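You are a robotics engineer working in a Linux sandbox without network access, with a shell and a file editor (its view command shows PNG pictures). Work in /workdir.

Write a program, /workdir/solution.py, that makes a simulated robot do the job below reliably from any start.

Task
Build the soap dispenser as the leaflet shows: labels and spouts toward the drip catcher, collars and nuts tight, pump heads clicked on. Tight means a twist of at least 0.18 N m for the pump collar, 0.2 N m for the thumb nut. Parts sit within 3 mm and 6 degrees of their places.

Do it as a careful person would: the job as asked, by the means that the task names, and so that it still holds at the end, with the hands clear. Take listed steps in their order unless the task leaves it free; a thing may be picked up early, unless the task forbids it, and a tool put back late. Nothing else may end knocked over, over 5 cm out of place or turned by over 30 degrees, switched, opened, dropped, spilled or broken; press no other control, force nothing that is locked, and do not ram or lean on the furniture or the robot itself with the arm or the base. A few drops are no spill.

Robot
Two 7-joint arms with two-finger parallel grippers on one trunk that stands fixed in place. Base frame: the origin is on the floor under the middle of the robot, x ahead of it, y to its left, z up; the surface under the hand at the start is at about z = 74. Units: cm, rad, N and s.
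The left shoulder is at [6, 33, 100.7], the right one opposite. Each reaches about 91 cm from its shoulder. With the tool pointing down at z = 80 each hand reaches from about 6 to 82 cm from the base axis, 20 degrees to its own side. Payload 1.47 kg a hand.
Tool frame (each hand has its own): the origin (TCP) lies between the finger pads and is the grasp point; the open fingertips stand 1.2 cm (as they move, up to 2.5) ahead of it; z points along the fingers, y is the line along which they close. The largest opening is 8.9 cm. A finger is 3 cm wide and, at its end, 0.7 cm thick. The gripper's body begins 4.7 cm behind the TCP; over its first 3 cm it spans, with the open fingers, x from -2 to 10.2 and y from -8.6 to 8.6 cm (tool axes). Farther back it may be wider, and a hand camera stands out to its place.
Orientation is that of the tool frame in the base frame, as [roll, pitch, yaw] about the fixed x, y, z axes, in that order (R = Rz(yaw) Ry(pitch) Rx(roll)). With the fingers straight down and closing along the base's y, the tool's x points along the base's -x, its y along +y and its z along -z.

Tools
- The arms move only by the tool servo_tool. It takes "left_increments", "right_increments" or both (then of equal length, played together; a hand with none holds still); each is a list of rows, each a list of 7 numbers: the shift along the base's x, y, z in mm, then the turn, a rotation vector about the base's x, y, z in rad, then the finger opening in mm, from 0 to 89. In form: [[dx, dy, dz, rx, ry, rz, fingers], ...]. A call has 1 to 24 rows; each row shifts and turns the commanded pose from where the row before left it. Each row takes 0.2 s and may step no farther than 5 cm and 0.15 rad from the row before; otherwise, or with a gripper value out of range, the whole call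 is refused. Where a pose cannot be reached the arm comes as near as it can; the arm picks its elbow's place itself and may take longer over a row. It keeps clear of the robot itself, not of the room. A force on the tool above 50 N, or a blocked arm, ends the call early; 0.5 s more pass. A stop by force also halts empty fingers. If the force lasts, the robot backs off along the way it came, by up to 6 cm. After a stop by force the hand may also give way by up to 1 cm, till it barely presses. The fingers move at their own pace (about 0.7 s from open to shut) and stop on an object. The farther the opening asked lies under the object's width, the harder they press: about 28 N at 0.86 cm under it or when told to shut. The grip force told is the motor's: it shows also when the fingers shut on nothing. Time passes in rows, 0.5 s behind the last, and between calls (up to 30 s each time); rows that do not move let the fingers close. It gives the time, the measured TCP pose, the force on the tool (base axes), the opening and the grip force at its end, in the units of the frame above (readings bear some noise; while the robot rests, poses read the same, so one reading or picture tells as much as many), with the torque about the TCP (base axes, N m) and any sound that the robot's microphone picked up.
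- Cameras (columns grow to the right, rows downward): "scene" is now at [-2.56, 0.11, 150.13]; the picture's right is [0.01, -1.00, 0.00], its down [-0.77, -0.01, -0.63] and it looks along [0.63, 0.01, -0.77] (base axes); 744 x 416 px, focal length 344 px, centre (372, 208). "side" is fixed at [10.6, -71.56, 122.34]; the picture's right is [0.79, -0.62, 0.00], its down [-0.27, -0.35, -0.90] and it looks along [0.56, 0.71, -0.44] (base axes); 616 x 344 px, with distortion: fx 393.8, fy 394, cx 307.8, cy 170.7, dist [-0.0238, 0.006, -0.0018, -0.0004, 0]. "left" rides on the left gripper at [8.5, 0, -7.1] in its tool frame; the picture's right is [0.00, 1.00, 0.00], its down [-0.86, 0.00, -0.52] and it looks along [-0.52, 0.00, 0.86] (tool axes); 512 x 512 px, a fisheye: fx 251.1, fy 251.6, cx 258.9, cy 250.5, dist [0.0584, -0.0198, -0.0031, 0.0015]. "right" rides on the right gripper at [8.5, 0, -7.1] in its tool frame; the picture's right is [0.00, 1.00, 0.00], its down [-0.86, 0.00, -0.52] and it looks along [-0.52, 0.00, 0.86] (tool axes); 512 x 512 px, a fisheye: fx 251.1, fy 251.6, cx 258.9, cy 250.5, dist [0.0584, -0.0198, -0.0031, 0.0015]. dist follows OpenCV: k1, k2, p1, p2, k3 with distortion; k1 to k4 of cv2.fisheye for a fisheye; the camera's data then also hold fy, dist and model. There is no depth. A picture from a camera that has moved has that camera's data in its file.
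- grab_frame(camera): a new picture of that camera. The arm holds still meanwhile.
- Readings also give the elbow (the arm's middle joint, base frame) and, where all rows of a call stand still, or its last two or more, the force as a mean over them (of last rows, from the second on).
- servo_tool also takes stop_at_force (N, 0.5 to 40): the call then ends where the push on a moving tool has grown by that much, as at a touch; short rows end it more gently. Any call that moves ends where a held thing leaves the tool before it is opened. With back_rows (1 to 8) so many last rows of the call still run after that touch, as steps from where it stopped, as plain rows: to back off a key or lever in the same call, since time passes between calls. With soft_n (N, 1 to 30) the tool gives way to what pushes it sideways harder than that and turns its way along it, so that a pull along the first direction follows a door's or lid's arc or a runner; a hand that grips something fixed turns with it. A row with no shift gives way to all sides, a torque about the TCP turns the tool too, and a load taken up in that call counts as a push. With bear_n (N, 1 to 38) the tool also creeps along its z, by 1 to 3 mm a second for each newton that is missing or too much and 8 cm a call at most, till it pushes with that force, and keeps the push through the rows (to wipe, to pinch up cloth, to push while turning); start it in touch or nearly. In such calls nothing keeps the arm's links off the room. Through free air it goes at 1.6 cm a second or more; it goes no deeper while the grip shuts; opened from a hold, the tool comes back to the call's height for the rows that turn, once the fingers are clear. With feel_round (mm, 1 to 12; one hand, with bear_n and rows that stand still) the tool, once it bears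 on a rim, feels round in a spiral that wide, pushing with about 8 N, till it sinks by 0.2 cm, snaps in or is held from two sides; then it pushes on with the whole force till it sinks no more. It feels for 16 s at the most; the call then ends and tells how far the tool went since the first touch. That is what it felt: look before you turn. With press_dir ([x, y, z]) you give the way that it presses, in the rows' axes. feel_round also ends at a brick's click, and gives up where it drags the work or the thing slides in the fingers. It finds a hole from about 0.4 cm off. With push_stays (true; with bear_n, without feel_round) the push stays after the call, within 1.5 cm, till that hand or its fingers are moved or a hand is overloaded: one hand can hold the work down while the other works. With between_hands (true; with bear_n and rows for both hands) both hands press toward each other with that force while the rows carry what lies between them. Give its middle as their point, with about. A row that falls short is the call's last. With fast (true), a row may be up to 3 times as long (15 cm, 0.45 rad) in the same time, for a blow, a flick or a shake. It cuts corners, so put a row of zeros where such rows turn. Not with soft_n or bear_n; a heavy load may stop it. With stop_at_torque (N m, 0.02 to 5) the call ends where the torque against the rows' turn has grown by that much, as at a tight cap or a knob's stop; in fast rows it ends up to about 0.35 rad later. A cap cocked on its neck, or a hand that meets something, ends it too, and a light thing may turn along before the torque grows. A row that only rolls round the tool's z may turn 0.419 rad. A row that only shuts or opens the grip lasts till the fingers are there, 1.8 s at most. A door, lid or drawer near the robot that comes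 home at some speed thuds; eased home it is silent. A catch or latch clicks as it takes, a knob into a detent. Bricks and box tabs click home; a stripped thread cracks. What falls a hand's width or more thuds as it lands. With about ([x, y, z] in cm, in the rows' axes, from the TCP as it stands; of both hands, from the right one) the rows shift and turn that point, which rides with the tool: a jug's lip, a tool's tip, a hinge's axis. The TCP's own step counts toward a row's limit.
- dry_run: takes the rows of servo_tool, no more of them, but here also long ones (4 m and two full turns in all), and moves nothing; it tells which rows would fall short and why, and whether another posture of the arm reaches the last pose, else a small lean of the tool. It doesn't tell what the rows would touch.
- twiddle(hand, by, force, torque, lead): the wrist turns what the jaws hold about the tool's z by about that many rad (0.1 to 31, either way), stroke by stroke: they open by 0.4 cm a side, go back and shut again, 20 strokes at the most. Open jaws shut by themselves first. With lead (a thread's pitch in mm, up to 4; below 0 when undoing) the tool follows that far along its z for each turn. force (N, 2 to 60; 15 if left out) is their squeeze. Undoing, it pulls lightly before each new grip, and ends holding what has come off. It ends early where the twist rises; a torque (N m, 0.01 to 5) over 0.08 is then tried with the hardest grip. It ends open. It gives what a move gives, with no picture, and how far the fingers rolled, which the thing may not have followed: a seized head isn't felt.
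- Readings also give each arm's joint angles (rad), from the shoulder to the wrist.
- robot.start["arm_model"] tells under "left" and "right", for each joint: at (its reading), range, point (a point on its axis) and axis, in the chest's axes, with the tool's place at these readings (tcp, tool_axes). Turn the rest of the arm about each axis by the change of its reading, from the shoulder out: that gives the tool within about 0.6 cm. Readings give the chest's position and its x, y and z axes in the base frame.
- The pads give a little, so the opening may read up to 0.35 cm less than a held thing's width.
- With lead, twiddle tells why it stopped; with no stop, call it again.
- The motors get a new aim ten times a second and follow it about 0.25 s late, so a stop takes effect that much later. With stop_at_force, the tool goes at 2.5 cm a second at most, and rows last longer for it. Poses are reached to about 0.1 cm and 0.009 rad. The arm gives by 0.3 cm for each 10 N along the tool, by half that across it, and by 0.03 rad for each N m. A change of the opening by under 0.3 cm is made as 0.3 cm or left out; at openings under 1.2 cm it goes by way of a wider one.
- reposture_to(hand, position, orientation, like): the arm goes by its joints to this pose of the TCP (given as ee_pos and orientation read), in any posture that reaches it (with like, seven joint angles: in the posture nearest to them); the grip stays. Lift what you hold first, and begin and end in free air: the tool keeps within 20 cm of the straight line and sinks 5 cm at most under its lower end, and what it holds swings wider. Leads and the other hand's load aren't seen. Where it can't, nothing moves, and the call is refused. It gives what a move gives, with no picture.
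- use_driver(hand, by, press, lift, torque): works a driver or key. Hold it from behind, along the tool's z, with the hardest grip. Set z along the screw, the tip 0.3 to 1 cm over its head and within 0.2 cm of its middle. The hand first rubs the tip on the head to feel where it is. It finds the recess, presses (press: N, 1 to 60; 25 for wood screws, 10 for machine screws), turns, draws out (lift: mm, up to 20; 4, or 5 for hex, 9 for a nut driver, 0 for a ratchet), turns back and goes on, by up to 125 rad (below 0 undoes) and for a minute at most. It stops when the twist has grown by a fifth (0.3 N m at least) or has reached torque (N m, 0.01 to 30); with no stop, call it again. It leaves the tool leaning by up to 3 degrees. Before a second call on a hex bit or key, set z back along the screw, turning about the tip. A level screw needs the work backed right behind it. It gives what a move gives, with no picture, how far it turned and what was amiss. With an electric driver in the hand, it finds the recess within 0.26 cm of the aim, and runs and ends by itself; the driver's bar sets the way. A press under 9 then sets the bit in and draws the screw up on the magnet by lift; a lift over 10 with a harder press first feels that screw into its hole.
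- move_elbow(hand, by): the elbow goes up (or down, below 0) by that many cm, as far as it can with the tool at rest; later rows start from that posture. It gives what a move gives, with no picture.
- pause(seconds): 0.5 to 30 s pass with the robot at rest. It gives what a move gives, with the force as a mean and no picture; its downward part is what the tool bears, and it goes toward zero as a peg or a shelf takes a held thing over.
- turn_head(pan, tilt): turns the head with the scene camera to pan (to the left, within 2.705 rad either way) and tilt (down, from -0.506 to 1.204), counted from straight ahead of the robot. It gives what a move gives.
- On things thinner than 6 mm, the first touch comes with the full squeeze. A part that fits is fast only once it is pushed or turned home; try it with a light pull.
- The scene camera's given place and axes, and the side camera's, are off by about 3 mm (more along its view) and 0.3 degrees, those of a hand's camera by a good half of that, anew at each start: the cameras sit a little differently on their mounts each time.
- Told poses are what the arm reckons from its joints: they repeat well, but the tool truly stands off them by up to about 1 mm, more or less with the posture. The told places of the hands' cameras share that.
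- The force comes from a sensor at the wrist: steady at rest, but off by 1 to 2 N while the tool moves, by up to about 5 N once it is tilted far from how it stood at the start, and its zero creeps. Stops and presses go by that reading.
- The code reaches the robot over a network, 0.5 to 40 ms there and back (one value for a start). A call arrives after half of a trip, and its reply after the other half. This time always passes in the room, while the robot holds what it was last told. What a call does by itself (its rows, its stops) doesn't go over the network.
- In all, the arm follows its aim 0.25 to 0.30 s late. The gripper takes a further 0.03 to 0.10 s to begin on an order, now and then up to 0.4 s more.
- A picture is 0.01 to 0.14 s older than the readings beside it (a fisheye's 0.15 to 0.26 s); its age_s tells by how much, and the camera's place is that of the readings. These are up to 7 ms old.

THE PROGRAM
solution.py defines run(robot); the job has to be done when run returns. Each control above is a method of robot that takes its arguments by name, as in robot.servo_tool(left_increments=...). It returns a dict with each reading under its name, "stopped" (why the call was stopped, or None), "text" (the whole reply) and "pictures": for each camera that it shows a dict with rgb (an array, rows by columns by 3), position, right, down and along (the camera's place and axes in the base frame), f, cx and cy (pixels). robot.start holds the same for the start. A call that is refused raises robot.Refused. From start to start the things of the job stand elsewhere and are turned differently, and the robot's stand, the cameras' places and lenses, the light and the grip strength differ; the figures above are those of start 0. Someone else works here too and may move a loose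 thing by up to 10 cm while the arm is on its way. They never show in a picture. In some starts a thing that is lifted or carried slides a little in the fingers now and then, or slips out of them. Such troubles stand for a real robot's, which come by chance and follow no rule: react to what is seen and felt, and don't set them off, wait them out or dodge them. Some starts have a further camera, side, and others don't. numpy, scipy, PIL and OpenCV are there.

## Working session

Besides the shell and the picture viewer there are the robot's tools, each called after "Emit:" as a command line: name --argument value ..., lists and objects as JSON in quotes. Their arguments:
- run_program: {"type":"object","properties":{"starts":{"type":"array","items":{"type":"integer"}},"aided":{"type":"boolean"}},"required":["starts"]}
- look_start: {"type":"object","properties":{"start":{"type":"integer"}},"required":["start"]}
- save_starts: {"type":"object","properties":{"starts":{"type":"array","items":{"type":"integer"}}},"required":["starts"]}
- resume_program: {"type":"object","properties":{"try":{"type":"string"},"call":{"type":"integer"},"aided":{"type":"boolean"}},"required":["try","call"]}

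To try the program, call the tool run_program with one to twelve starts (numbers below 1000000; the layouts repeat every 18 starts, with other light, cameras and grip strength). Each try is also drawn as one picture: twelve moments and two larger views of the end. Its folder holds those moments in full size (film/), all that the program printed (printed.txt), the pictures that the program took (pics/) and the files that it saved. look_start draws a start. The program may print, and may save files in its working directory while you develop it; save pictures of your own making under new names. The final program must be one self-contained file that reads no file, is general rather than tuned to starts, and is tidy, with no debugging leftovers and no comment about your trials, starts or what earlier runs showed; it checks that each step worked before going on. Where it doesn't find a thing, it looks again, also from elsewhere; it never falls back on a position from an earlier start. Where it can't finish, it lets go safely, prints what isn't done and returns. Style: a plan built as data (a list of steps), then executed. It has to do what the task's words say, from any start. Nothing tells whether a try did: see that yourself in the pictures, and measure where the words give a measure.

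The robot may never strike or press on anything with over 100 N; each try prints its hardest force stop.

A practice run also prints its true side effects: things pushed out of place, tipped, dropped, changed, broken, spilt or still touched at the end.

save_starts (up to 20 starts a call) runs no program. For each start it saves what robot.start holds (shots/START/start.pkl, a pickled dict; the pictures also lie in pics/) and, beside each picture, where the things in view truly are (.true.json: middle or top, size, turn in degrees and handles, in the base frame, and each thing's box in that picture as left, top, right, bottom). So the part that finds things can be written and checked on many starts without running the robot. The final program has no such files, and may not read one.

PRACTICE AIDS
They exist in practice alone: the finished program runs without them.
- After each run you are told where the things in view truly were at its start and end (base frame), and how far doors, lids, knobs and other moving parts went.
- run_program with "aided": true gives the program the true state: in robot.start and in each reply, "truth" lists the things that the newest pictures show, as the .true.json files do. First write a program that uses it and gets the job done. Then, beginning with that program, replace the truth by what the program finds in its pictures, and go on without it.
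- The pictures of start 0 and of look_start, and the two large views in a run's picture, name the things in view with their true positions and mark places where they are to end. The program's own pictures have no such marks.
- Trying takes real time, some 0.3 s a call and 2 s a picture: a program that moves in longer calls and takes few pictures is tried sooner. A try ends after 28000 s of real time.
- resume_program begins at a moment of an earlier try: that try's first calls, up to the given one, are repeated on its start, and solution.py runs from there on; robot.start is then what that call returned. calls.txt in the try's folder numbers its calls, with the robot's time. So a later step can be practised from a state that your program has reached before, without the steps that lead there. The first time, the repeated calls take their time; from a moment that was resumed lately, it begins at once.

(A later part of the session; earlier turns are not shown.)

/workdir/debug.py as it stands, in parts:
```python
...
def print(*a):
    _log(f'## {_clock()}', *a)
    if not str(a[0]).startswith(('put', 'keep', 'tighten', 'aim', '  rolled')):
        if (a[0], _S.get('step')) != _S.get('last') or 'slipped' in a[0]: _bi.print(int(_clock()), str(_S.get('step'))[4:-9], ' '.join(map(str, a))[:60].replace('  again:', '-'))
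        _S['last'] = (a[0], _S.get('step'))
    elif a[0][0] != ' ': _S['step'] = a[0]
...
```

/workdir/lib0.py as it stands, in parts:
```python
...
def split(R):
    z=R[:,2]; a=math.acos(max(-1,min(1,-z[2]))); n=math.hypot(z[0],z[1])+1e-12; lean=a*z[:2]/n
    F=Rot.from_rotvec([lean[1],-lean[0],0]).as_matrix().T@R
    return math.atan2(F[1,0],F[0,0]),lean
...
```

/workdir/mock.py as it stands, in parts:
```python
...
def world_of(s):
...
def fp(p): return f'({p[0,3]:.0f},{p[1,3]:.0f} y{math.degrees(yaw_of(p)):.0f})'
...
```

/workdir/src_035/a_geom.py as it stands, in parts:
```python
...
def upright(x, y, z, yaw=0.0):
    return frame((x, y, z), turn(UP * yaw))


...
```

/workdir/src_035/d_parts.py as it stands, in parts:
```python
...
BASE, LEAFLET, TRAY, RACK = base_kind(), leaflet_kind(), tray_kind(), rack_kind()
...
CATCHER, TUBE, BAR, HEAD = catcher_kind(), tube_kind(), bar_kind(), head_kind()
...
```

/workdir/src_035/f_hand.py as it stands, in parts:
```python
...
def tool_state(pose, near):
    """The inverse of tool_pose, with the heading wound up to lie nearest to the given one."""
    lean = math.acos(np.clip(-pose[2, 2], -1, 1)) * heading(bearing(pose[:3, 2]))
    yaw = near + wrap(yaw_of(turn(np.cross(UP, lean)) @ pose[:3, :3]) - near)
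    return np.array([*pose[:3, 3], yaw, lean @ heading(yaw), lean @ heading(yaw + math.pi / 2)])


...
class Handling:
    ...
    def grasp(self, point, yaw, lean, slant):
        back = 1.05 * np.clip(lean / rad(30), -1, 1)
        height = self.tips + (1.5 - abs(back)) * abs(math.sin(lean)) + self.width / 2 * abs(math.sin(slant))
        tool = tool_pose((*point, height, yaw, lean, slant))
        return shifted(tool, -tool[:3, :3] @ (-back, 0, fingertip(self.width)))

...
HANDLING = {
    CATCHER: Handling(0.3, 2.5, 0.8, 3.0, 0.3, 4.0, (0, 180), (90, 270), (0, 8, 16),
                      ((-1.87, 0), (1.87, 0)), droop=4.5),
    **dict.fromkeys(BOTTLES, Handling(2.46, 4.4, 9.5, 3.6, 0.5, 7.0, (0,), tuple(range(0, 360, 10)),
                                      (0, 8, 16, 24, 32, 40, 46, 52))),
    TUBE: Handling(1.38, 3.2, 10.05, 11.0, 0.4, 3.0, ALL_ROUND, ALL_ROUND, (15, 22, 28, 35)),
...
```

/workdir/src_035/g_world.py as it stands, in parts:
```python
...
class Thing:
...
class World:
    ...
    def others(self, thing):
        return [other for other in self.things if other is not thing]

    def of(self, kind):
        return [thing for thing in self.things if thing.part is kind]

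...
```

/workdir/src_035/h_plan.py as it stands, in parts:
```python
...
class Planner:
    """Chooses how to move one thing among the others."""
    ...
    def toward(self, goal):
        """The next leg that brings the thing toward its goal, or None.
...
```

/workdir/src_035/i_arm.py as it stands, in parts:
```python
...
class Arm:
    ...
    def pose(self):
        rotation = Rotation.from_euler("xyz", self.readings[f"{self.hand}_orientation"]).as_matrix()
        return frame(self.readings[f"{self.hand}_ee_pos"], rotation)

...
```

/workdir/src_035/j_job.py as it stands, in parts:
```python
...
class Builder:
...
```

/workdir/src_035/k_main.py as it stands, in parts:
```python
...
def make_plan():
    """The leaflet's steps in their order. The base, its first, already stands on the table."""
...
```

```bash
cd /workdir; cat src/f_hand.py src/e_find.py
```

```text
# ---------------------------------------------------------------- the hands

HANDS = ("left", "right")
SIDE = {"left": 1, "right": -1}
SHOULDER = {hand: np.array([6.0, 33.0 * SIDE[hand], 100.7]) for hand in HANDS}
FINGERS_DOWN = np.diag([1.0, -1.0, -1.0])
CAMERA = np.array([8.5, 0.0, -7.1])
WIDE_OPEN = 8.9
LEAST_REACH = 0.7
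MOST_ACROSS = 28.0         # how far a hand may go over to the side where the other one waits


def tool_pose(state):
    """From x, y, z, the heading of the camera's side, and the fingers' lean that way and to its left."""
    x, y, z, yaw, ahead, aside = state
    return frame((x, y, z), turn(UP * yaw) @ turn((aside, -ahead, 0)) @ FINGERS_DOWN)


def tool_state(pose, near):
    """The inverse of tool_pose, with the heading wound up to lie nearest to the given one."""
    lean = math.acos(np.clip(-pose[2, 2], -1, 1)) * heading(bearing(pose[:3, 2]))
    yaw = near + wrap(yaw_of(turn(np.cross(UP, lean)) @ pose[:3, :3]) - near)
    return np.array([*pose[:3, 3], yaw, lean @ heading(yaw), lean @ heading(yaw + math.pi / 2)])


def outward(hand, point):
    return bearing(np.subtract(point[:2], SHOULDER[hand][:2]))


def easy_heading(hand, point):
    """The heading that leaves the wrist the most room to roll either way."""
    return outward(hand, point) - SIDE[hand] * rad(20)


def spare_reach(hand, poses):
    axis = poses[..., :3, 2]
    flange = poses[..., :3, 3] - 24.68 * axis - SHOULDER[hand]
    along = (flange * axis).sum(-1)
    return 64.89 - np.hypot(along, np.linalg.norm(flange - along[..., None] * axis, axis=-1) - 7.6)


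def elbow_room(poses):
    """How far the fingers and the hand's camera stay outside the robot's own space."""
    points = np.stack([poses[..., :2, 3], poses[..., :2, 3] + poses[..., :2, :3] @ CAMERA])
    shoulder = np.hypot(points[..., 0] - SHOULDER["left"][0], np.abs(points[..., 1]) - SHOULDER["left"][1])
    return np.minimum(shoulder - 20.5, points[..., 0] - 19).min(0)


def strain(hand, poses):
    """What these poses cost the arm in stretch, roll and a straight wrist; infinite if out of bounds."""
    x, y, z = np.moveaxis(poses[..., :3, 3] - SHOULDER[hand], -1, 0)
    way, out = np.arctan2(y, x), np.hypot(x, y)
    roll = wrap(np.arctan2(poses[..., 0, 1], -poses[..., 1, 1]) - way + SIDE[hand] * rad(20))
    lean = np.arcsin(np.clip((poses[..., 0, 2] * x + poses[..., 1, 2] * y) / out, -1, 1))
    aside = np.abs(poses[..., 1, 2] * x - poses[..., 0, 2] * y) / out
    wrist = out + 1j * z + (24.68j - 7.6) * np.exp(1j * lean)
    span = np.abs(wrist)
    bend = np.angle(wrist) - np.arccos(np.clip((344 + span ** 2) / (70.2 * span), -1, 1)) + rad(77) - lean
    spare, room = spare_reach(hand, poses), elbow_room(poses)
    cost = ((roll / 2.2) ** 4 + 0.1 * roll ** 2 + 0.3 * np.maximum(2.2 - spare, 0) ** 2
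            + 0.8 * np.minimum(np.arctan2(aside + 0.05, bend), 1.4) ** 2 + 3 * aside ** 2
            + 0.08 * np.maximum(5 - room, 0) ** 2)
    flange = poses[..., :3, 3] - 24.68 * poses[..., :3, 2]
    across = np.maximum(-SIDE[hand] * poses[..., 1, 3] + 4, -SIDE[hand] * flange[..., 1])
    possible = ((spare > LEAST_REACH) & (np.abs(roll) < rad(135)) & (span > 17) & (room > 0)
                & (flange[..., 2] - 7.6 * np.sin(lean) > TABLE + 14) & (across < MOST_ACROSS))
    return np.where(possible, cost, np.inf)


def in_reach(hand, pose):
    """The pose, brought toward the shoulder or away from the robot as far as the arm needs."""
    while spare_reach(hand, pose) < LEAST_REACH:
        pose = shifted(pose, -0.2 * heading(outward(hand, pose[:3, 3])))
    while elbow_room(pose) < 0:
        pose = shifted(pose, (0.2, 0, 0))
    return pose


def leaned_out(hand, pose):
    """The pose, leaned about its TCP as far as the arm needs to reach it."""
    swing = np.cross(heading(outward(hand, pose[:3, 3])), UP)
    for angle in np.radians(np.arange(0, 30, 0.5)):
        leaned = moved(pose, np.r_[0, 0, 0, angle * swing])
        if spare_reach(hand, leaned) >= LEAST_REACH:
            break
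    return in_reach(hand, leaned)


def viewpoint(hand, eye, target):
    """The cost of putting the hand's camera at the eye with the target in plain view, and the pose for it."""
    poses = np.array([tool_pose((0, 0, 0, outward(hand, eye) + rad(swing), rad(lean), 0))
                      for swing in range(-105, 106, 15) for lean in (0, 10, 20, 30)])
    poses[:, :3, 3] = eye - poses[:, :3, :3] @ CAMERA
    x, y, z = ((target - eye) @ poses[:, :3, :3]).T
    off_centre = ((np.arctan2(x, z) + rad(10)) / rad(22)) ** 2 + (np.arctan2(y, z) / rad(42)) ** 2
    costs = strain(hand, poses) + off_centre ** 2
    return costs.min(), poses[costs.argmin()]


@cache
def hand_skin(opening):
    """Points all over the fingers, the gripper, its camera and the wrist, in the tool frame."""
    fingers = np.vstack([box_points(*box, 0.8 if i == 0 else 1.2) for i, box in enumerate(finger_boxes(opening))])
    rest = [((-2, -5.05, -7.7), (2, 5.05, -4.7), 1.4), ((-3.8, -5.2, -17), (3.8, 5.2, -7.7), 1.7),
            ((6.3, -2.1, -9.5), (10.3, 2.1, -4.7), 1.4), ((3, -2, -14), (10, 2, -8), 2.0),
            ((-5.5, -5.5, -30), (5.5, 5.5, -17), 3.0)]
    return np.vstack([fingers, fingers * (1, -1, 1), *(box_points(*box) for box in rest)])


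HOVER = 7.0


@dataclass(frozen=True)
class Handling:
    """How a part is held and set in its place."""
    width: float               # between the pads
    opening: float             # on the way in and out
    tips: float                # height of the fingertips over the part's foot
    entry: float               # the straight way down to its seat
    slack: float               # how far over its seat it may come to rest
    standoff: float            # how far the hand stands back to see the seat
    turns: tuple = (0,)        # turns of the part that are as good as none (degrees)
    headings: tuple = (0, 180)
    leans: tuple = (0, 5, 10, 15, 20, 25, 30)
    points: tuple = ((0, 0),)
    slants: tuple = (0,)       # leans along the line of the grip, which tip the part
    droop: float = 0.0         # how far it tips when it hangs from one wall
    rough: bool = False        # the part shifts as the fingers shut, so that its pose in them is known only roughly
    last_lean: float = None    # the lean that the hand goes over to before it lets go, which rolls the part

    def grasp(self, point, yaw, lean, slant):
        back = 1.05 * np.clip(lean / rad(30), -1, 1)
        height = self.tips + (1.5 - abs(back)) * abs(math.sin(lean)) + self.width / 2 * abs(math.sin(slant))
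        tool = tool_pose((*point, height, yaw, lean, slant))
        return shifted(tool, -tool[:3, :3] @ (-back, 0, fingertip(self.width)))

    def sag(self, grasp):
        """How the part tips about the fingertips, in its own frame, once it hangs from them."""
        pivot = np.array([grasp[0, 3], 0, self.tips + 0.4])
        tilt = turn((0, -rad(self.droop) * np.sign(pivot[0]), 0))
        return frame(pivot - tilt @ pivot, tilt)

    def roll(self, grasp):
        """How the part is rolled over before it is let go, in its own frame."""
        if self.last_lean is None:
            return np.eye(4)
        return self.grasp((0, 0), tool_state(grasp, 0)[3], rad(self.last_lean), 0) @ inverse(grasp)

    @cached_property
    def grasps(self):
        """Tool poses in the part's frame, how little each is liked, and whether it is slanted."""
        options = [(point, *np.radians(angles)) for point in self.points
                   for angles in product(self.headings, self.leans, self.slants)]
        return (np.array([self.grasp(*option) for option in options]),
                np.array([2 * lean ** 2 + (y / 10) ** 2 + 20 * abs(slant) for (_, y), _, lean, slant in options]),
                np.array([slant != 0 for *_, slant in options]))


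ALL_ROUND = tuple(range(0, 360, 15))
HANDLING = {
    CATCHER: Handling(0.3, 2.5, 0.8, 3.0, 0.3, 4.0, (0, 180), (90, 270), (0, 8, 16),
                      ((-1.87, 0), (1.87, 0)), droop=4.5),
    **dict.fromkeys(BOTTLES, Handling(2.46, 4.4, 9.5, 3.6, 0.5, 7.0, (0,), tuple(range(0, 360, 10)),
                                      (0, 8, 16, 24, 32, 40, 46, 52))),
    TUBE: Handling(1.38, 3.2, 10.05, 11.0, 0.4, 3.0, ALL_ROUND, ALL_ROUND, (15, 22, 28, 35)),
    COLLAR: Handling(3.19, 4.5, 0.3, 5.8, 0.55, 4.0, ALL_ROUND, ALL_ROUND),
    BAR: Handling(4.99, 6.3, 0.15, 10.5, 0.5, 3.0, (0, 180), (90, 270), (0, 8, 16, 25),
                  tuple((0, y) for y in (-10, -7, -3.5, 0, 3.5, 7, 10)), (0, -3, 3, -6, 6)),
    NUT: Handling(2.56, 4.0, 0.25, 2.4, 0.5, 3.5, ALL_ROUND, ALL_ROUND, (0, 5, 10, 15, 20, 25, 30, 35)),
    HEAD: Handling(2.39, 4.0, 0.5, 2.6, 0.9, 3.5, (0,), (-20, -10, 0, 10, 20)),
    **{FALLEN[bottle]: Handling(5.35, 7.0, 1.5, 4.0, 0.6, 3.0, (), (0, 180), (0, 35, 45, 55), ((1.0, 0),))
       for bottle in BOTTLES},
    FALLEN[TUBE]: Handling(1.38, 3.2, 0.15, 11.0, 0.5, 3.0, ALL_ROUND, (0, 180), (-18, -10, 0, 35, 45),
                           ((5.3, 0),)),
}
ROLLING = {}
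for ring in RINGS:
    low = replace(HANDLING[ring], tips=0.15, turns=(), leans=(0, 10, 20))
    HANDLING[FALLEN[ring]] = replace(low, tips=0.4, headings=(0, 180), slants=(0, -10, 10))
    HANDLING[FLIPPED[ring]] = low
    ROLLING[FALLEN[ring]] = replace(low, headings=(180,), leans=(44, 50), last_lean=-30)
    ROLLING[FLIPPED[ring]] = replace(low, leans=(51,), last_lean=-33)
LAST_RESORTS = {
    CATCHER: (replace(HANDLING[CATCHER], leans=(0, 16), slants=(-12, 12, -18, 18), droop=0, slack=0.5, rough=True),),
    **dict.fromkeys((FALLEN[bottle] for bottle in BOTTLES), (
        Handling(5.35, 7.0, 2.4, 4.0, 0.6, 3.0, (), (0, 180), (0, 15, 30, 45), ((-3.9, 0), (-2, 0), (0, 0), (2.5, 0)),
                 rough=True),
        Handling(2.46, 4.4, 1.5, 4.0, 0.6, 3.0, (), (0, 180), (0,), ((6.1, 0),), (0, -15, 15, -30, 30),
                 rough=True))),
    **{FALLEN[ring]: (Handling(ring.shape.height, 3.2, 1.1, 4.0, 0.6, 3.0, (), (90, 270), (0, 10, 20), rough=True),)
       for ring in RINGS},
}


# ---------------------------------------------------------------- finding things

def around(pose, half):
    x, y = pose[:2, 3]
    return x - half, x + half, y - half, y + half


def chart(kind, views, points):
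    """The views laid over the points: edge direction (as a doubled angle) and likeness of colour."""
    total, weights = np.zeros(points.shape[:2] + (3,)), np.full(points.shape[:2], 0.003)
    for view in views:
        weight = view.worth(points)
        if weight.max() > 0:
            image = cv2.GaussianBlur(view.sample(view.colours, view.project(points)), (0, 0), 0.6)
            along_x, along_y = np.gradient(image * (1, 2, 2), axis=(0, 1))
            power = (along_x ** 2 + along_y ** 2).sum(2) + 0.05 ** 2
            total += weight[..., None] * np.dstack([(along_y ** 2 - along_x ** 2).sum(2) / power,
                                                    -2 * (along_x * along_y).sum(2) / power,
                                                    kind.tint.likeness(image)])
            weights += weight
    return cv2.GaussianBlur((total / weights[..., None]).astype(np.float32), (0, 0), 0.7)


def stencil(kind, yaw):
    """The kernel that answers to a thing of this kind, so turned, in a chart."""
    rims = np.vstack(kind.shape.rims + kind.shape.soft_rims)
    rims = rims[np.abs(rims[:, 2] - kind.face[0, 2]) < 0.7]
    half = int(np.abs(np.hypot(*np.vstack([rims[:, :2], kind.beside[:, :2]]).T)).max() / kind.cell) + 2
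    kernel = np.zeros((2 * half + 1, 2 * half + 1, 3), np.float32)
    doubled = 2 * (np.arctan2(rims[:, 4], rims[:, 3]) + yaw)
    for points, layer, weight in ((rims, 0, np.cos(doubled)), (rims, 1, np.sin(doubled)),
                                  (kind.face, 2, 0.8), (kind.beside, 2, -0.4)):
        cells = (points[:, :3] @ turn(UP * yaw).T / kind.cell).round().astype(int) + half
        np.add.at(kernel, (cells[:, 0], cells[:, 1], layer), weight / len(points))
    return kernel


def suspects(kind, views, area, z, count, yaws=None):
    """The likeliest poses in the area of a thing of this kind with its foot at z."""
    if yaws is None:
        yaws = np.arange(0, kind.period, 1.8 * kind.cell / kind.shape.radius) if kind.period else [0.0]
    rim = int(kind.shape.radius / kind.cell) + 8
    points = grid(np.add(area, np.array([-1, 1, -1, 1]) * rim * kind.cell), kind.cell, z + kind.face[0, 2])
    layers = cv2.split(chart(kind, views, points))
    points = points[rim:-rim, rim:-rim]
    best, turned = np.full(points.shape[:2], -1.0), np.zeros(points.shape[:2])
    for yaw in yaws:
        answer = sum(cv2.filter2D(layer, -1, kernel) for layer, kernel
                     in zip(layers, cv2.split(stencil(kind, yaw))))[rim:-rim, rim:-rim]
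        turned[answer > best] = yaw
        best = np.maximum(best, answer)
    poses = []
    while len(poses) < count and best.max() > 0.1:
        peak = np.unravel_index(best.argmax(), best.shape)
        poses.append(upright(*points[peak][:2], z, turned[peak]))
        best[np.linalg.norm(points - points[peak], axis=2) < 2] = -1
    return poses + [pose @ upright(0, 0, 0, math.pi) for pose in poses if kind.standing]


def tumbled(bottle, views, area):
    """Kinds and poses, at any tilt, in which a bottle's outline takes in the most of its colour in the views."""
    fallen, chance, found = FALLEN[bottle], np.random.default_rng(0), []
    masks = [fallen.tint.likeness(cv2.GaussianBlur(view.colours, (0, 0), 1)) for view in views]
    masks = [(np.maximum(mask, 0.8 * binary_fill_holes(binary_closing(mask > 0.7, iterations=4))) - 0.35) * view.clear
             for view, mask in zip(views, masks)]
    cells = np.stack([grid(area, 1.0, TABLE + z) for z in range(17)])
    hues = [view.sample(mask, view.project(cells)) for view, mask in zip(views, masks)]
    bulk = gaussian_filter(np.sort(hues, 0)[:-1].mean(0), 1.7)

    def merit(poses, seed):
        total = 0
        for view, mask in zip(views, masks):
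            across = np.linalg.svd([seed - view.eye])[2][[1, 2, 0]]
            sheet = seed + grid((-9, 9, -9, 9), 0.6, 0).reshape(-1, 3) @ across
            total += (meets(fallen.shape.solids, poses.reshape(-1, 4, 4), view.eye, sheet - view.eye)
                      @ view.sample(mask, view.project(sheet)))
        return total.reshape(poses.shape[:-2])

    for _ in range(3):
        seed = cells[np.unravel_index(bulk.argmax(), bulk.shape)]
        bulk[np.linalg.norm(cells - seed, axis=-1) < 7] = -1
        swarm = np.array([[upright(*seed - 2.67 * UP, yaw)] for yaw in np.radians(range(0, 360, 15))])
        for step in np.geomspace(2.0, 0.1, 30):
            twists = chance.normal(0, step, (len(swarm), 16, 6)) * (0.6, 0.6, 0.6, 0.25, 0.25, 0.15)
            swarm = np.concatenate([swarm, swarm @ jolts(twists, 2.67 * UP)], 1)
            swarm = swarm[np.arange(len(swarm)), merit(swarm, seed).argmax(1), None]
        marks = merit(swarm[:, 0], seed)
        found += [(marks[i], swarm[i, 0] @ fallen.attitude) for i in np.argsort(-marks)[:12]]
    return [posture(bottle, pose) for mark, pose in found if mark > 0.5 * max(found, key=lambda f: f[0])[0]]


def posture(bottle, pose):
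    """Whether a bottle at this pose counts as standing or as fallen, and its pose as such."""
    lying = [pose @ upright(0, 0, 0, side * math.pi / 2) @ inverse(FALLEN[bottle].attitude) for side in range(4)]
    return max([(bottle, pose), *((FALLEN[bottle], other) for other in lying)], key=lambda entry: entry[1][2, 2])


def colouring(kind, pose, view):
    """How well the colour at the pose suits this kind, up to 1. It counts less where a fallen part may glare."""
    face, least = apply(pose, kind.face), 0.55 if kind.standing else 0.35
    colours = view.sample(view.colours, view.project(face))[view.sees(face)]
    return np.interp(kind.tint.likeness(colours).mean(), (0, 0.7), (least, 1)) if len(colours) else 1.0


def examine(kind, pose, view, swing=0.1):
    """Fit a resting thing in one view; gives how well its edges show (0 to 1), the share seen and the pose."""
    twists = np.vstack([np.eye(6)[2], kind.twists])
    fitted = fit(kind.shape, pose, [view], twists, (0.08, 0.7, 0.7, swing)[:len(twists)])
    edges, share = support(kind.shape, fitted, view)
    return edges * min(1.0, share / 0.25), share, shifted(fitted, (pose - fitted)[2, 3] * UP)


def weigh(kind, pose, views):
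    """How well the views together bear a thing out at this pose."""
    edges, shares = np.transpose([support(kind.shape, pose, view) for view in views])
    if shares.max() < 0.4:
        return 0.0
    colour = max(colouring(kind, pose, view) for view, share in zip(views, shares) if share > 0.3)
    return np.average(edges, weights=shares) * colour * (1 if (shares > 0.3).sum() > 1 else 0.45)


def sinking(kind, pose, view):
    """How far under this pose the view shows a thing that can only have gone straight down."""
    tries = [fit(kind.shape, shifted(pose, -depth * UP), [view], np.eye(6)[:3], (0.1, 0.1, 0.2), (5, 3, 2))
             for depth in (0, 0.4, 0.8, 1.2)]
    best = max(tries, key=lambda p: support(kind.shape, p, view)[0] - 0.15 * abs(p[2, 3] - pose[2, 3]))
    sight = apply(pose, kind.face).mean(0) - view.eye
    gauge = UP - 0.7 * sight * sight[2] / (sight @ sight)      # a camera is least sure along its line of sight
    return (pose - best)[:3, 3] @ gauge / gauge[2]


def tipping(kind, pose, view):
    """The pose of a long thing in the view's hand, tipped about the line of the grip if the view shows it so."""
    axis, pivot = view.tool[:3, 1], apply(view.tool, (0, 0, fingertip(HANDLING[kind].width) - 0.4))
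    twists = np.vstack([np.eye(6)[:3], [*np.cross(axis, pose[:3, 3] - pivot), *axis]])
    tries = [fit(kind.shape, moved(pose, angle * twists[3]), [view], twists, (0.1, 0.1, 0.1, 0.05))
             for angle in np.radians(range(-24, 25, 4))]
    best = max(tries, key=lambda p: support(kind.shape, p, view)[0])
    shows = support(kind.shape, best, view)[0] > max(0.45, support(kind.shape, pose, view)[0] + 0.1)
    return best if shows and abs(turn_between(best, pose) @ axis) > rad(1.2) else pose


def label_votes(kind, pose, view):
    """For each side of a bottle, a quarter turn apart from -x on: above 0 if it shows the label."""
    votes = np.zeros(4)
    for side in range(4):
        facing = pose @ upright(0, 0, 0, side * math.pi / 2)
        label, plain = (apply(facing, [(-2.7, y, z) for y in np.linspace(-1.3, 1.3, 5) for z in heights])
                        for heights in ((4.2, 5.0, 6.0, 6.8), (2.2, 2.5, 2.8, 8.1)))
        sight = apply(inverse(facing), view.eye) - (-2.7, 0, 5)
        square = -sight[0] / np.linalg.norm(sight)
        pixels = square * view.focal[0] / np.linalg.norm(sight)
        if square > 0.22 and pixels > 1.3 and view.sees(label).mean() > 0.7 and view.sees(plain).mean() > 0.2:
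            inner, outer = (np.median(view.sample(view.colours, view.project(p))[view.sees(p), 0])
                            for p in (label, plain))
            contrast = (inner - outer) * (-1 if kind is CONDITIONER else 1)
            votes[side] = np.clip((contrast - 0.4) / 0.25, -1, 1) * min(1.0, pixels / 2.5, square / 0.4)
    return votes


def calibrate(pose, views):
    """Fit the base and the hands' camera mounts to the base's and the fingers' edges in (hand, view) pairs."""
    spread = np.r_[3, 3, 0.1, np.tile([0.1, 0.1, 0.2] + [0.003] * 3, 2), np.full(3 * len(views), 0.06)]
    state, fingers = np.zeros(len(spread)), finger_outline()
    mounts = {"left": slice(3, 9), "right": slice(9, 15)}
    for reach in (10, 6, 4, 3, 2, 2):
        base, rows = moved(pose, state[:3] @ BASE.twists), []
        for i, (hand, view) in enumerate(views):
            mount, arm_error = mounts[hand], slice(15 + 3 * i, 18 + 3 * i)
            axes = np.kron(np.eye(2), view.remount(moved(np.eye(4), state[mount])).pose[:3, :3].T)
            own = view.unmasked().find_edges(fingers, view.tool, reach)
            room = view.find_edges(BASE.shape, shifted(base, state[arm_error]), reach)
            for edges in (own, room) if reach < 10 else (own,):
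                slopes = np.zeros((len(edges[0]), len(state)))
                slopes[:, mount] = -view.drift(*edges[:2], axes, view.eye)
                if edges is room:
                    slopes[:, :3] = view.drift(*edges[:2], BASE.twists, base[:3, 3])
                    slopes[:, arm_error] = view.drift(*edges[:2], np.eye(6)[:3], base[:3, 3])
                rows.append((slopes, *edges[2:]))
        state += robust_step(*map(np.concatenate, zip(*rows)), reach, state, spread)
    return (moved(pose, state[:3] @ BASE.twists),
            {hand: moved(np.eye(4), state[mount]) for hand, mount in mounts.items()})
```

```bash
cd /workdir; cat src/i_arm.py src/k_main.py; cat mock.py; cat rmock.py
```

```text
# ---------------------------------------------------------------- moving the arms

class Setback(Exception):
    """Something didn't go as meant; the step may be tried again."""


class Dropped(Setback):
    pass


class FellShort(Setback):
    pass


class Arm:
    def __init__(self, robot, hand, readings):
        self.robot, self.hand, self.readings = robot, hand, readings
        self.mount = np.eye(4)
        self.aim, self.opening = self.pose, min(self.width, WIDE_OPEN)

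    @property
    def pose(self):
        rotation = Rotation.from_euler("xyz", self.readings[f"{self.hand}_orientation"]).as_matrix()
        return frame(self.readings[f"{self.hand}_ee_pos"], rotation)

    @property
    def width(self):
        return self.readings[f"{self.hand}_grip_width"]

    @property
    def joints(self):
        return self.readings[f"{self.hand}_joint angles"]

    @property
    def state(self):
        return tool_state(self.aim, outward(self.hand, self.aim[:3, 3]) + SIDE[self.hand] * self.joints[6])

    @property
    def wound_up(self):
        """Whether the upper arm or the forearm has rolled far, which soon runs a joint to its end."""
        return abs(self.joints[2]) > 1.0 or abs(self.joints[4]) > 1.3

    def note(self, reply):
        self.readings.update({key: value for key, value in reply.items() if key != "pictures"})
        return reply

    def play(self, poses, **options):
        """Play one row for each pose. Tells whether a touch that was asked for ended them."""
        self.heard = ""
        while poses:
            batch, poses = poses[:24], poses[24:]
            rows = [[*map(float, 10 * (new[:3, 3] - old[:3, 3])), *map(float, turn_between(new, old)),
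                     10.0 * self.opening] for old, new in zip([self.aim, *batch], batch)]
            reply = self.note(self.robot.servo_tool(**{f"{self.hand}_increments": rows}, **options))
            self.heard += str(reply.get("heard", ""))
            short = "out of reach" in reply["text"]
            self.aim = self.pose if reply["stopped"] or short or "bear_n" in options else batch[-1]
            why = reply["stopped"] or ""
            if "left the tool" in why:
                raise Dropped("it slipped out of the fingers")
            if "as much as was asked" in why or ("feel_round" in options and "its limit" not in why):
                return True
            if why:
                raise Setback(why)
            if short:
                raise FellShort("the arm fell short")
        return False

    def follow(self, states, pace=3.5):
        """Go straight from each tool state to the next, easing in and out, and come to rest."""
        poses, state = [], self.state
        for end in states:
            span = max(np.linalg.norm(end[:3] - state[:3]) / pace, np.abs(end[3:] - state[3:]).sum() / 0.13)
            if span > 1e-3:
                steps = np.ones(math.ceil(span) + 1)
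                steps[[0, -1]] = 0.5
                poses += [in_reach(self.hand, tool_pose(state + share * (end - state)))
                          for share in np.cumsum(steps) / steps.sum()]
                poses.append(poses[-1])
            state = end
        poses += 2 * (poses[-1:] or [self.aim])
        self.play(subdivided(self.aim, poses))
        off = np.linalg.norm(self.pose[:3, 3] - self.aim[:3, 3])
        self.aim = blend(self.aim, self.pose, np.interp(off, (0.08, 0.2), (0.35, 1)))

    def glide(self, *poses, pace=2.5):
        self.follow([tool_state(pose, self.state[3]) for pose in poses], pace)

    def rise(self, height, pace=2.5):
        self.glide(shifted(self.aim, height * UP), pace=pace)

    def lower(self, goal, force, beyond=0.0):
        """Go gently to the goal and so far beyond, unless touching. Gives how far over the goal it ended."""
        way = max(self.aim[2, 3] - goal[2, 3], 0.1)
        left = np.r_[np.arange(way - 0.5, 2.7, -0.5), np.arange(min(way, 2.7), -beyond, -0.15), -beyond]
        self.play([shifted(blend(goal, self.aim, max(z, 0) / way), min(z, 0) * UP) for z in left],
                  stop_at_force=force)
        return self.pose[2, 3] - goal[2, 3]

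    def pull(self, height, force):
        """Go gently up; tells whether something held the hand back."""
        return self.play([shifted(self.aim, z * UP) for z in np.linspace(0, height, math.ceil(height / 0.4) + 1)[1:]],
                         stop_at_force=force)

    def press(self, force, rows=6, **options):
        self.play([self.aim] * rows, bear_n=force, press_dir=[0, 0, -1], **options)

    def unwind(self, pose):
        """Go by the joints to a pose that heads straight ahead, in the arm's plainest posture."""
        way = -SIDE[self.hand] * outward(self.hand, pose[:3, 3])
        with suppress(self.robot.Refused):
            self.note(self.robot.reposture_to(
                hand=self.hand, position=pose[:3, 3].tolist(), like=[way, 0.2, 0.0, 1.7, 0.0, 1.0, way],
                orientation=Rotation.from_matrix(pose[:3, :3]).as_euler("xyz").tolist()))
        self.aim = self.pose

    def grip(self, opening):
        self.opening = opening
        self.play([self.aim] * 3)

    def twiddle(self, **options):
        """Gives how far the fingers rolled and why they stopped."""
        reply = self.note(self.robot.twiddle(hand=self.hand, **options))
        self.aim, self.opening = self.pose, self.width
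        return float(reply.get("fingers rolled", 0)), reply["stopped"] or ""

    def look(self):
        picture = self.robot.grab_frame(camera=self.hand)["pictures"][self.hand]
        return View(picture, self.pose, self.width).remount(self.mount)


def blend(first, second, share):
    return moved(first, share * np.r_[second[:3, 3] - first[:3, 3], turn_between(second, first)])


def subdivided(start, poses):
    """The poses, with more between them wherever a step is too long for one row."""
    out = []
    for old, new in zip([start, *poses], poses):
        count = math.ceil(max(np.linalg.norm(new[:3, 3] - old[:3, 3]) / 4.8,
                              np.linalg.norm(turn_between(new, old)) / 0.145, 1))
        out += [blend(old, new, k / count) for k in range(1, count)] + [new]
    return out


# ---------------------------------------------------------------- the plan

@dataclass(frozen=True)
class Step:
    title: str
    action: object
    arguments: tuple


def make_plan():
    """The leaflet's steps in their order. The base, its first, already stands on the table."""
    rows = (("shampoo", SHAMPOO, PITCH), ("conditioner", CONDITIONER, 0.0), ("body wash", BODY_WASH, -PITCH))
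    catcher = Place("drip catcher", CATCHER, WELL_X, 0, POCKET_FLOOR)
    bottles = [Place(f"{name} bottle", kind, 0, y, POCKET_FLOOR) for name, kind, y in rows]
    tubes = [Place(f"{name} tube", TUBE, 0, y, 2.7, bottle) for (name, _, y), bottle in zip(rows, bottles)]
    collars = [Place(f"{name} collar", COLLAR, 0, y, 11.6, tube, sink=0.6, lead=0.3, torque=0.25)
               for (name, _, y), tube in zip(rows, tubes)]
    bar = Place("lock bar", BAR, 0, 0, 10.55)
    nuts = [Place(f"{side} thumb nut", NUT, 0, SIDE[side] * POST_Y, 12.0, sink=0.6, lead=0.1, torque=0.28)
            for side in ("right", "left")]
    heads = [Place(f"{name} head", HEAD, 0, y, 15.5, tube, sink=0.55, push=22)
             for (name, _, y), tube in zip(rows, tubes)]
    places = [catcher, *bottles, *tubes, *collars, bar, *nuts, *heads]

    plan = [Step(f"keep the {place.name} in reach", Builder.keep_in_reach, (place, places[:places.index(place)]))
            for place in (bar, *bottles[1:])]
    for place in places:
        plan.append(Step(f"put the {place.name} in place", Builder.put, (place,)))
        if place.push:
            plan.append(Step(f"aim the spout of the {place.name}", Builder.aim_spout, (place,)))
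        if place.torque:
            plan.append(Step(f"tighten the {place.name}", Builder.tighten, (place,)))
        if place is bottles[-1]:
            plan.append(Step(f"see that the {catcher.name} is still seated", Builder.recheck, (catcher,)))
    return plan


def run(robot):
    builder, plan, done = Builder(robot), make_plan(), 0
    try:
        builder.survey()
        for step in plan:
            print(step.title)
            builder.persist(lambda: step.action(builder, *step.arguments))
            done += 1
    except (Setback, robot.Refused) as error:
        print(f"Stopped: {error}")
    builder.stand_clear()
    print("The dispenser is built." if done == len(plan) else
          "Not done: " + "; ".join(step.title for step in plan[done:]))
"""Kinematic dry run of the planner on the 18 layouts (perception replaced by truth)."""
import glob,pickle,json,sys,time,traceback
exec(''.join(open(f).read() for f in sorted(glob.glob('/workdir/src/[a-k]_*.py'))))
np.set_printoptions(precision=2,suppress=True,linewidth=200)
FIX=pickle.load(open('fixed.pkl','rb')); FIX[13]['leaflet']=upright(82,5,74)
def tpose(t):
    x,y,_=t['centre']; z=t['foot_top_z'][0]; yaw=rad(t['yaw']+90)
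    if 'head' in t['name']: x,y=x+2*math.cos(yaw),y+2*math.sin(yaw)
    return upright(x,y,z,yaw)
def layout(s):
    T={}
    for f in glob.glob(f'shots/{s}/pics/*.true.json'):
        for t in json.load(open(f))['things']: T[(t['name'],tuple(t['centre']))]=t
    return list(T.values())
def world_of(s):
    w=World()
    for n,k in (('base',BASE),('leaflet',LEAFLET),('tray',TRAY)): w.things.append(Thing(n,k,FIX[s][n],False))
    for name,kind,count in STOCK:
        for t in layout(s):
            if name in t['name']: w.things.append(Thing(name,kind,tpose(t),faced=True))
        assert len(w.of(kind))==count,(s,name)
    first,last=max(((a.pose,b.pose) for a in w.of(TUBE) for b in w.of(TUBE)),key=lambda p:apart(*p))
    middle,row=(first+last)[:3,3]/2,(first-last)[:3,3]
    w.things.append(Thing('rack',RACK,upright(*middle[:2],TABLE,bearing(row)+math.pi/2),False))
    return w
class Robot:
    class Refused(Exception): pass
    def __init__(s,n):
        s.start=pickle.load(open(f'shots/{n}/start.pkl','rb')); s.r={k:v for k,v in s.start.items() if k!='pictures'}; s.rows=0; s.calls=0; s.b=None; s.minroom=9
    def servo_tool(s,**k):
        h='left' if 'left_increments' in k else 'right'; rows=k[h+'_increments']; assert 1<=len(rows)<=24
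        P=frame(s.r[h+'_ee_pos'],Rotation.from_euler('xyz',s.r[h+'_orientation']).as_matrix()); P=s.b.arms[h].aim
        for r in rows:
            assert np.linalg.norm(r[:3])<=50 and np.linalg.norm(r[3:6])<=0.15 and 0<=r[6]<=89,r
            P=moved(P,np.r_[np.array(r[:3])/10,r[3:6]])
            if spare_reach(h,P)<0.3: print('   OUT OF REACH',spare_reach(h,P))
            old=s.r[h+'_joint angles'][6]; st=tool_state(P,outward(h,P[:3,3])+SIDE[h]*old)
            j=list(s.r[h+'_joint angles']); j[6]=SIDE[h]*(st[3]-outward(h,P[:3,3])); s.r[h+'_joint angles']=j
            if abs(j[6])>2.85: print('   J7',j[6])
        s.r[h+'_ee_pos']=list(P[:3,3]); s.r[h+'_orientation']=list(Rotation.from_matrix(P[:3,:3]).as_euler('xyz'))
        s.r[h+'_grip_width']=rows[-1][6]/10 if rows[-1][6] else s.width
        s.rows+=len(rows); s.calls+=1
        return {**s.r,'stopped':None,'text':'','heard':'snap'}
    def twiddle(s,**k): return {**s.r,'stopped':'torque','fingers rolled':40}
def fp(p): return f'({p[0,3]:.0f},{p[1,3]:.0f} y{math.degrees(yaw_of(p)):.0f})'
class V:
    def __init__(s,arm): s.tool=arm.pose
Arm.look=lambda a:V(a)
World.pin=lambda w,t,*v:(setattr(t,'sure',True),True)[1]
World.watch=lambda *a:None
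World.screened=lambda w,v,*a:v
World.shift_of=lambda *a:np.eye(4)
Builder.confirm=lambda b,t,v:t.pose
Builder.find_label=lambda b,t:(setattr(t,'faced',True),True)[1]
Arm.wound_up=False
Builder.recheck=lambda *a:True
def _fs(b,v): b.hold.thing.pose=v.tool@b.hold.pose; return 0
Builder.follow_slide=_fs
sinking=lambda *a:0
fit=lambda sh,pose,*a:pose
def _lower(a,goal,force,beyond=0): a.glide(goal); return 0.0
Arm.lower=_lower
_pick=Builder.pick
def pick(b,thing,leg):
    b.robot.width=HANDLING[thing.kind].width
    a,c=tool_state(thing.pose@leg.grasp,0),tool_state(leg.goal@leg.grasp,0)
    print(f'   {thing.name} {leg.hand[0]} cost {leg.cost:.1f} {fp(thing.pose)}->{fp(leg.goal)} lean {math.degrees(a[4]):.0f} roll {math.degrees(wrap(a[3]-outward(leg.hand,a))):.0f}->{math.degrees(wrap(c[3]-outward(leg.hand,c))):.0f}','' if leg.last else 'ASIDE') if (VERB or leg.cost>4 or not leg.last) else None
    _pick(b,thing,leg)
Builder.pick=pick
VERB=len(sys.argv)==2
if __name__=='__main__':
  for s in [int(a) for a in sys.argv[1:]]:
    t0=time.process_time(); r=Robot(s); b=Builder(r); r.b=b; b.world=world_of(s); b.base=b.world.of(BASE)[0]; print('== start',s)
    try:
        for arm in b.arms.values():
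            b.park(arm)
        for step in make_plan():
            t=time.process_time()
            b.persist(lambda: step.action(b,*step.arguments))
            if time.process_time()-t>8: print('   slow',step.title,round(time.process_time()-t))
        b.stand_clear()
    except Exception as e: print(step.title); traceback.print_exc(limit=-2,file=sys.stdout)
    print('   rows',r.rows,'calls',r.calls,'cpu',round(time.process_time()-t0),flush=True)
import sys; ARGS=sys.argv[1:]; sys.argv=['x']
import mock
from mock import *
import io,contextlib
from multiprocessing import Pool
def free(w,t,gap):
    pts=apply(t.pose,t.kind.shape.skin[::2]); pts[:,2]=74.3
    for o in w.others(t):
        q=apply(inverse(o.pose),pts)
        if min(s.gap(q).min() for s in o.kind.shape.solids[:(2 if o.kind is not LEAFLET else 12)])<gap: return False
    d=min(np.linalg.norm(t.pose[:2,3]-SHOULDER[h][:2]) for h in HANDS)
    return d<(86 if t.kind in BOTTLES else 77) and pts[:,0].min()>23 and pts[:,0].max()<96 and abs(pts[:,1]).max()<66
def make(seed):
    r=np.random.default_rng(seed); w=world_of(seed%18); y0=w.of(BASE)[0].pose[1,3]
    big=[t for t in w.things if t.kind in BOTTLES+(BAR,CATCHER)]
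    if seed//18%2:
        for t in big: t.pose=upright(500,500,74)
        for t in big[::-1]:
            for k in range(3000):
                t.pose=upright(r.uniform(30,90),y0+r.uniform(-14,46),74,r.uniform(-3.14,3.14))
                if free(w,t,2.2): break
            else: print('no room')
    else:
        for i in r.choice(5,2,replace=False):
            t=big[i]; p=t.pose
            for k in range(300):
                t.pose=upright(*p[:3,3]+r.uniform(4,10)*heading(r.uniform(0,6.3)),yaw_of(p)+r.uniform(-.4,.4))
                if free(w,t,1.0): break
            else: t.pose=p
    return w
def one(seed):
    out=io.StringIO(); t0=time.process_time(); ok=True
    with contextlib.redirect_stdout(out):
        r=Robot(seed%18); b=Builder(r); r.b=b; b.world=make(seed); b.base=b.world.of(BASE)[0]
        print(' '.join(f"{t.name[:4]}{fp(t.pose)}" for t in b.world.things if t.kind not in SMALL and t.kind is not TUBE))
        try:
            for arm in b.arms.values(): b.park(arm)
            for step in make_plan():
                if step.arguments[0].kind in (TUBE,COLLAR,NUT,HEAD) and not FULL:
                    if step.action is Builder.put:
                        p=step.arguments[0]; th=[t for t in b.world.of(p.kind) if t.loose][0]; th.pose=b.goal(p); th.loose=False; b.built[p]=th
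                    continue
                b.persist(lambda: step.action(b,*step.arguments))
        except Exception as e: ok=False; print('FAILED',step.title,repr(e))
    return seed,ok,out.getvalue(),time.process_time()-t0
Builder.find_again=lambda b,t:setattr(t,'sure',True)
FULL=False
if __name__=='__main__':
    if len(ARGS)!=2 or ARGS[0]=='v':
        for a in ARGS:
            if a!='v': print(a,*one(int(a))[2:])
    else:
        R=Pool(2).map(one,range(int(ARGS[0]),int(ARGS[1])),1); pickle.dump(R,open('rmock.pkl','wb'))
        for seed,ok,txt,t in R:
            L=txt.strip().split('\n'); n=txt.count('ASIDE')
            if not ok or n>3 or 'again' in txt or 'REACH' in txt: print(seed,ok,n,'asides',txt.count('again'),'again',txt.count('REACH'),'reach',f'{t:.0f}s',L[-1][:110])
        print(sum(r[1] for r in R),'of',len(R))
```

```bash
cd /workdir; cat > barmock.py <<'E'
import sys; ARGS=sys.argv[1:]; sys.argv=['x']
from mock import *
for kv in ARGS:
    k,v=kv.split('='); HANDLING[BAR]=replace(HANDLING[BAR],**{k:eval(v)})
for s in range(18):
    w=world_of(s); base=w.of(BASE)[0]; bar=w.of(BAR)[0]
    places=[st.arguments[0] for st in make_plan() if st.action is Builder.put]
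    pl=[p for p in places if p.kind is BAR][0]; earlier=places[:places.index(pl)]
    goal=lambda p: base.pose@upright(p.x,p.y,p.z-p.sink)
    then=[o for o in w.others(bar) if o.kind not in {p.kind for p in earlier}]+[Thing(p.name,p.kind,goal(p)) for p in earlier]
    P=Planner(bar,then); leg=P.toward(goal(pl))
    if leg is None: print(s,'none'); continue
    st=tool_state(leg.grasp,0)
    print(s,fp(base.pose),fp(bar.pose),leg.hand,f'cost {leg.cost:.1f} last {leg.last} y {leg.grasp[1,3]:.1f} lean {math.degrees(st[4]):.0f} slant {math.degrees(st[5]):.0f}', '' if leg.last else fp(leg.goal))
E
python barmock.py 2>&1 | tail -20; grep -n "BAR" src/d_parts.py; cat debug.py
```

```text
0 (70,-0 y0) (59,32 y0) left cost 1.8 last True y 3.6 lean 16 slant 0 
1 (65,-10 y0) (77,-3 y-14) right cost 8.1 last False y 3.3 lean 25 slant -6 (45,18 y0)
2 (65,0 y-0) (58,30 y31) left cost 0.7 last True y 0.0 lean 8 slant 0 
3 (65,5 y-0) (58,38 y3) left cost 0.7 last True y 0.0 lean 0 slant 0 
4 (65,-5 y-0) (50,41 y149) left cost 1.5 last True y 3.5 lean 8 slant 0 
5 (65,10 y0) (63,42 y-17) left cost 1.1 last True y 0.0 lean 0 slant 0 
6 (65,-10 y0) (49,-5 y3) right cost 0.5 last True y 0.0 lean 0 slant 0 
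7 (70,-5 y-0) (64,26 y2) left cost 2.2 last True y 10.1 lean 16 slant 0 
8 (65,10 y-0) (60,51 y-13) left cost 1.2 last True y 0.0 lean 0 slant 0 
9 (70,0 y0) (62,36 y-2) left cost 1.8 last True y 3.6 lean 16 slant 0 
10 (65,5 y-0) (64,40 y-4) left cost 0.8 last True y 0.0 lean 0 slant 0 
11 (65,10 y-0) (65,58 y-97) left cost 0.6 last True y 0.0 lean 0 slant 0 
12 (70,-0 y0) (63,39 y-172) left cost 1.7 last True y -3.6 lean 16 slant -0 
13 (65,5 y0) (64,36 y-2) left cost 0.7 last True y 0.0 lean 0 slant 0 
14 (65,0 y-0) (44,38 y108) left cost 0.8 last True y 0.0 lean 8 slant 0 
15 (65,-0 y-0) (48,21 y-13) right cost 0.5 last True y -0.0 lean 8 slant -0 
16 (65,5 y0) (78,22 y-5) left cost 5.3 last False y 0.0 lean 0 slant 6 (60,33 y90)
17 (70,0 y0) (66,31 y18) left cost 1.6 last True y 7.0 lean 8 slant 0 
176:CATCHER, TUBE, BAR, HEAD = catcher_kind(), tube_kind(), bar_kind(), head_kind()


# ================= DEBUG ADD-ON =================
import pickle as _pk, time as _tm, traceback as _tb, builtins as _bi
np.set_printoptions(precision=2, suppress=True, linewidth=200)
_LOG = open('log.txt', 'w'); _S = dict(n=0, truth=None, b=None, calls=0)
_KN = {v: k for k, v in list(globals().items()) if isinstance(v, Kind)}
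_KN.update({v: f'FALLEN[{_KN[k]}]' for k, v in FALLEN.items()}); _KN.update({v: f'FLIPPED[{_KN[k]}]' for k, v in FLIPPED.items()})
def _log(*a): _bi.print(*a, file=_LOG, flush=True)
def _clock(): return _S['b'].arms['left'].readings['clock'] if _S['b'] else 0
def print(*a):
    _log(f'## {_clock()}', *a)
    if not str(a[0]).startswith(('put', 'keep', 'tighten', 'aim', '  rolled')):
        if (a[0], _S.get('step')) != _S.get('last') or 'slipped' in a[0]: _bi.print(int(_clock()), str(_S.get('step'))[4:-9], ' '.join(map(str, a))[:60].replace('  again:', '-'))
        _S['last'] = (a[0], _S.get('step'))
    elif a[0][0] != ' ': _S['step'] = a[0]
def _fp(p): return f'({p[0,3]:.2f},{p[1,3]:.2f},{p[2,3]:.2f} y{math.degrees(yaw_of(p)):.1f} t{math.degrees(math.acos(min(1,abs(p[2,2])))):.1f})'
class _Robot:
    def __init__(s, r): s._r = r; s.start = r.start; s.Refused = r.Refused
    def __getattr__(s, name):
        def call(**k):
            rep = getattr(s._r, name)(**k); _S['calls'] += 1
            if name == 'grab_frame':
                _S['truth'] = rep.get('truth'); _S['n'] += 1; b = _S['b']; pic = rep['pictures'][k['camera']]
                arm = b.arms.get(k['camera'])
                _pk.dump(dict(pic={**pic, 'rgb': cv2.imencode('.png', np.asarray(pic['rgb']))[1]}, tool=arm and arm.pose, width=arm and arm.width, mount=arm and arm.mount, truth=rep.get('truth'),
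                              things=[(t.name, _KN[t.kind], t.pose, t.loose, t.sure) for t in b.world.things],
                              hold=b.hold and (b.hold.thing.name, b.hold.pose, None)), open(f'v{_S["n"]:03d}.pkl', 'wb'))
                _log(f'[{_S["calls"]}] look v{_S["n"]:03d} {k["camera"]}')
            elif name != 'turn_head':
                h = k.get('hand') or ('left' if 'left_increments' in k else 'right'); rows = k.get(h + '_increments', []); k = {a: b for a, b in k.items() if a not in ('position', 'orientation', 'like')}
                f = lambda v: ','.join(f'{x:g}' for x in v)
                st = tool_state(frame(rep[h + '_ee_pos'], Rotation.from_euler('xyz', rep[h + '_orientation']).as_matrix()), 0)
                extra = [l[:150] for l in rep['text'].split('\n') if not l.startswith(('left_', 'right_', 'chest', 'head pan', 'clock', 'left joints', 'right joints', 'stops so far'))]
                extra = [l.replace("the force on the tool changed by as much as was asked", 'TOUCH').split('; the commanded')[0] for l in extra]
                j = rep[h + '_joint angles']
                _log(f'[{_S["calls"]}] {rep["clock"]} {h[0]} {name[:5]} n{len(rows)}', ' '.join(f'{a[:4]}={b:.3g}' for a, b in k.items() if 'incr' not in a and a not in ('hand', 'press_dir')), 'p', f(rep[h + '_ee_pos']), 'a', f(np.degrees(st[3:]).round(1)),
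                     'F', f(rep[h + '_ft_force']), 'w', rep[h + '_grip_width'], 'j', f(np.round(j, 1)), 'e', round(rep[h + '_elbow'][2]), *extra)
            return rep
        return call
def _true(thing):
    T = [t for t in _S['truth'] or [] if thing.name.split()[-1] in t['name']]
    if not T: return ''
    t = min(T, key=lambda t: math.hypot(t['centre'][0] - thing.pose[0, 3], t['centre'][1] - thing.pose[1, 3]))
    return f"TRUE {t['centre'][:2]} z{t['foot_top_z']} y{(t['yaw'] + 270) % 360 - 180} t{t['tilt']}"
def _wrap(owner, name, after):
    old = getattr(owner, name) if owner else globals()[name]
    def new(*a, **k):
        t = _tm.process_time(); out = old(*a, **k); after(out, _tm.process_time() - t, *a, **k); return out
    setattr(owner, name, new) if owner else globals().__setitem__(name, new)
_ex0 = examine
_wrap(None, 'examine', lambda o, t, kind, *a: _S.__setitem__('ex', o))
_wrap(World, 'pin', lambda o, t, w, th, *v: _log(f'   pin {th.name} {o} m{_S["ex"][0]:.2f} s{_S["ex"][1]:.2f}', _fp(_S['ex'][2]), _true(th)))
_wrap(World, 'refind', lambda o, t, w, th, *a: _log(f'   refind {th.name} {o} {_KN[th.kind] if th.kind.standing else ""} {t:.0f}s', _fp(th.pose), _true(th)))
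_wrap(World, 'read_label', lambda o, t, w, th, *a: _log(f'   label {th.name} {o}', _fp(th.pose), _true(th)))
_wrap(World, 'discover', lambda o, t, w, n, kind, *a, **k: _log(f'   discover {n} {o} {t:.1f}s', *[_fp(x.pose) for x in w.of(kind)]))
_wrap(Builder, 'confirm', lambda o, t, b, th, v: _log(f'   confirm {th.name} m{_S["ex"][0]:.2f} s{_S["ex"][1]:.2f}', _fp(th.pose), '->', _fp(o), _true(th)))
def _based(o, t, b, th, v):
    m, sh, p = _ex0(BASE, b.base.pose, b.world.screened(v, BASE, b.base.pose, b.base)); _log(f'   base m{m:.2f} s{sh:.2f}', _fp(p))
_wrap(Builder, 'confirm', _based)
_wrap(Planner, 'toward', lambda o, t, p, g: _log(f'   plan {p.thing.name} {t:.1f}s', o and f'{o.cost:.1f} {o.hand[0]} {o.last} {_fp(o.goal)} {np.degrees(tool_state(p.thing.pose @ o.grasp, 0)[3:]).round()} {np.degrees(tool_state(o.goal @ o.grasp, 0)[3]):.0f}'))
_wrap(None, 'calibrate', lambda o, t, *a: _log('   calibrate', _fp(o[0]), *[(h, m[:3, 3], Rotation.from_matrix(m[:3, :3]).as_rotvec() * 1000) for h, m in o[1].items()]))
_wrap(None, 'sinking', lambda o, t, kind, *a: _log(f'   sinking {_KN[kind]} {o:.2f}'))
_wrap(Builder, 'follow_slide', lambda o, t, b, v: _log('   held', b.hold.thing.name, 'SLID' if o else '', _fp(b.hold.thing.pose), _true(b.hold.thing)))
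_wrap(Builder, 'find_label', lambda o, t, b, th: _log(f'   find_label {th.name} {o} {t:.1f}s'))
_wrap(Arm, 'lower', lambda o, t, a, g, *r: _log(f'   lower over {o:.2f} goal', g[:3, 3]))
_bi0 = Builder.__init__
def _init(b, robot): _bi0(b, robot); _S['b'] = b
Builder.__init__ = _init
_run = run
def run(robot):
    try: _run(_Robot(robot))
    except Exception:
        _log(_tb.format_exc()); raise
    _bi.print('cpu', round(_tm.process_time()))
```

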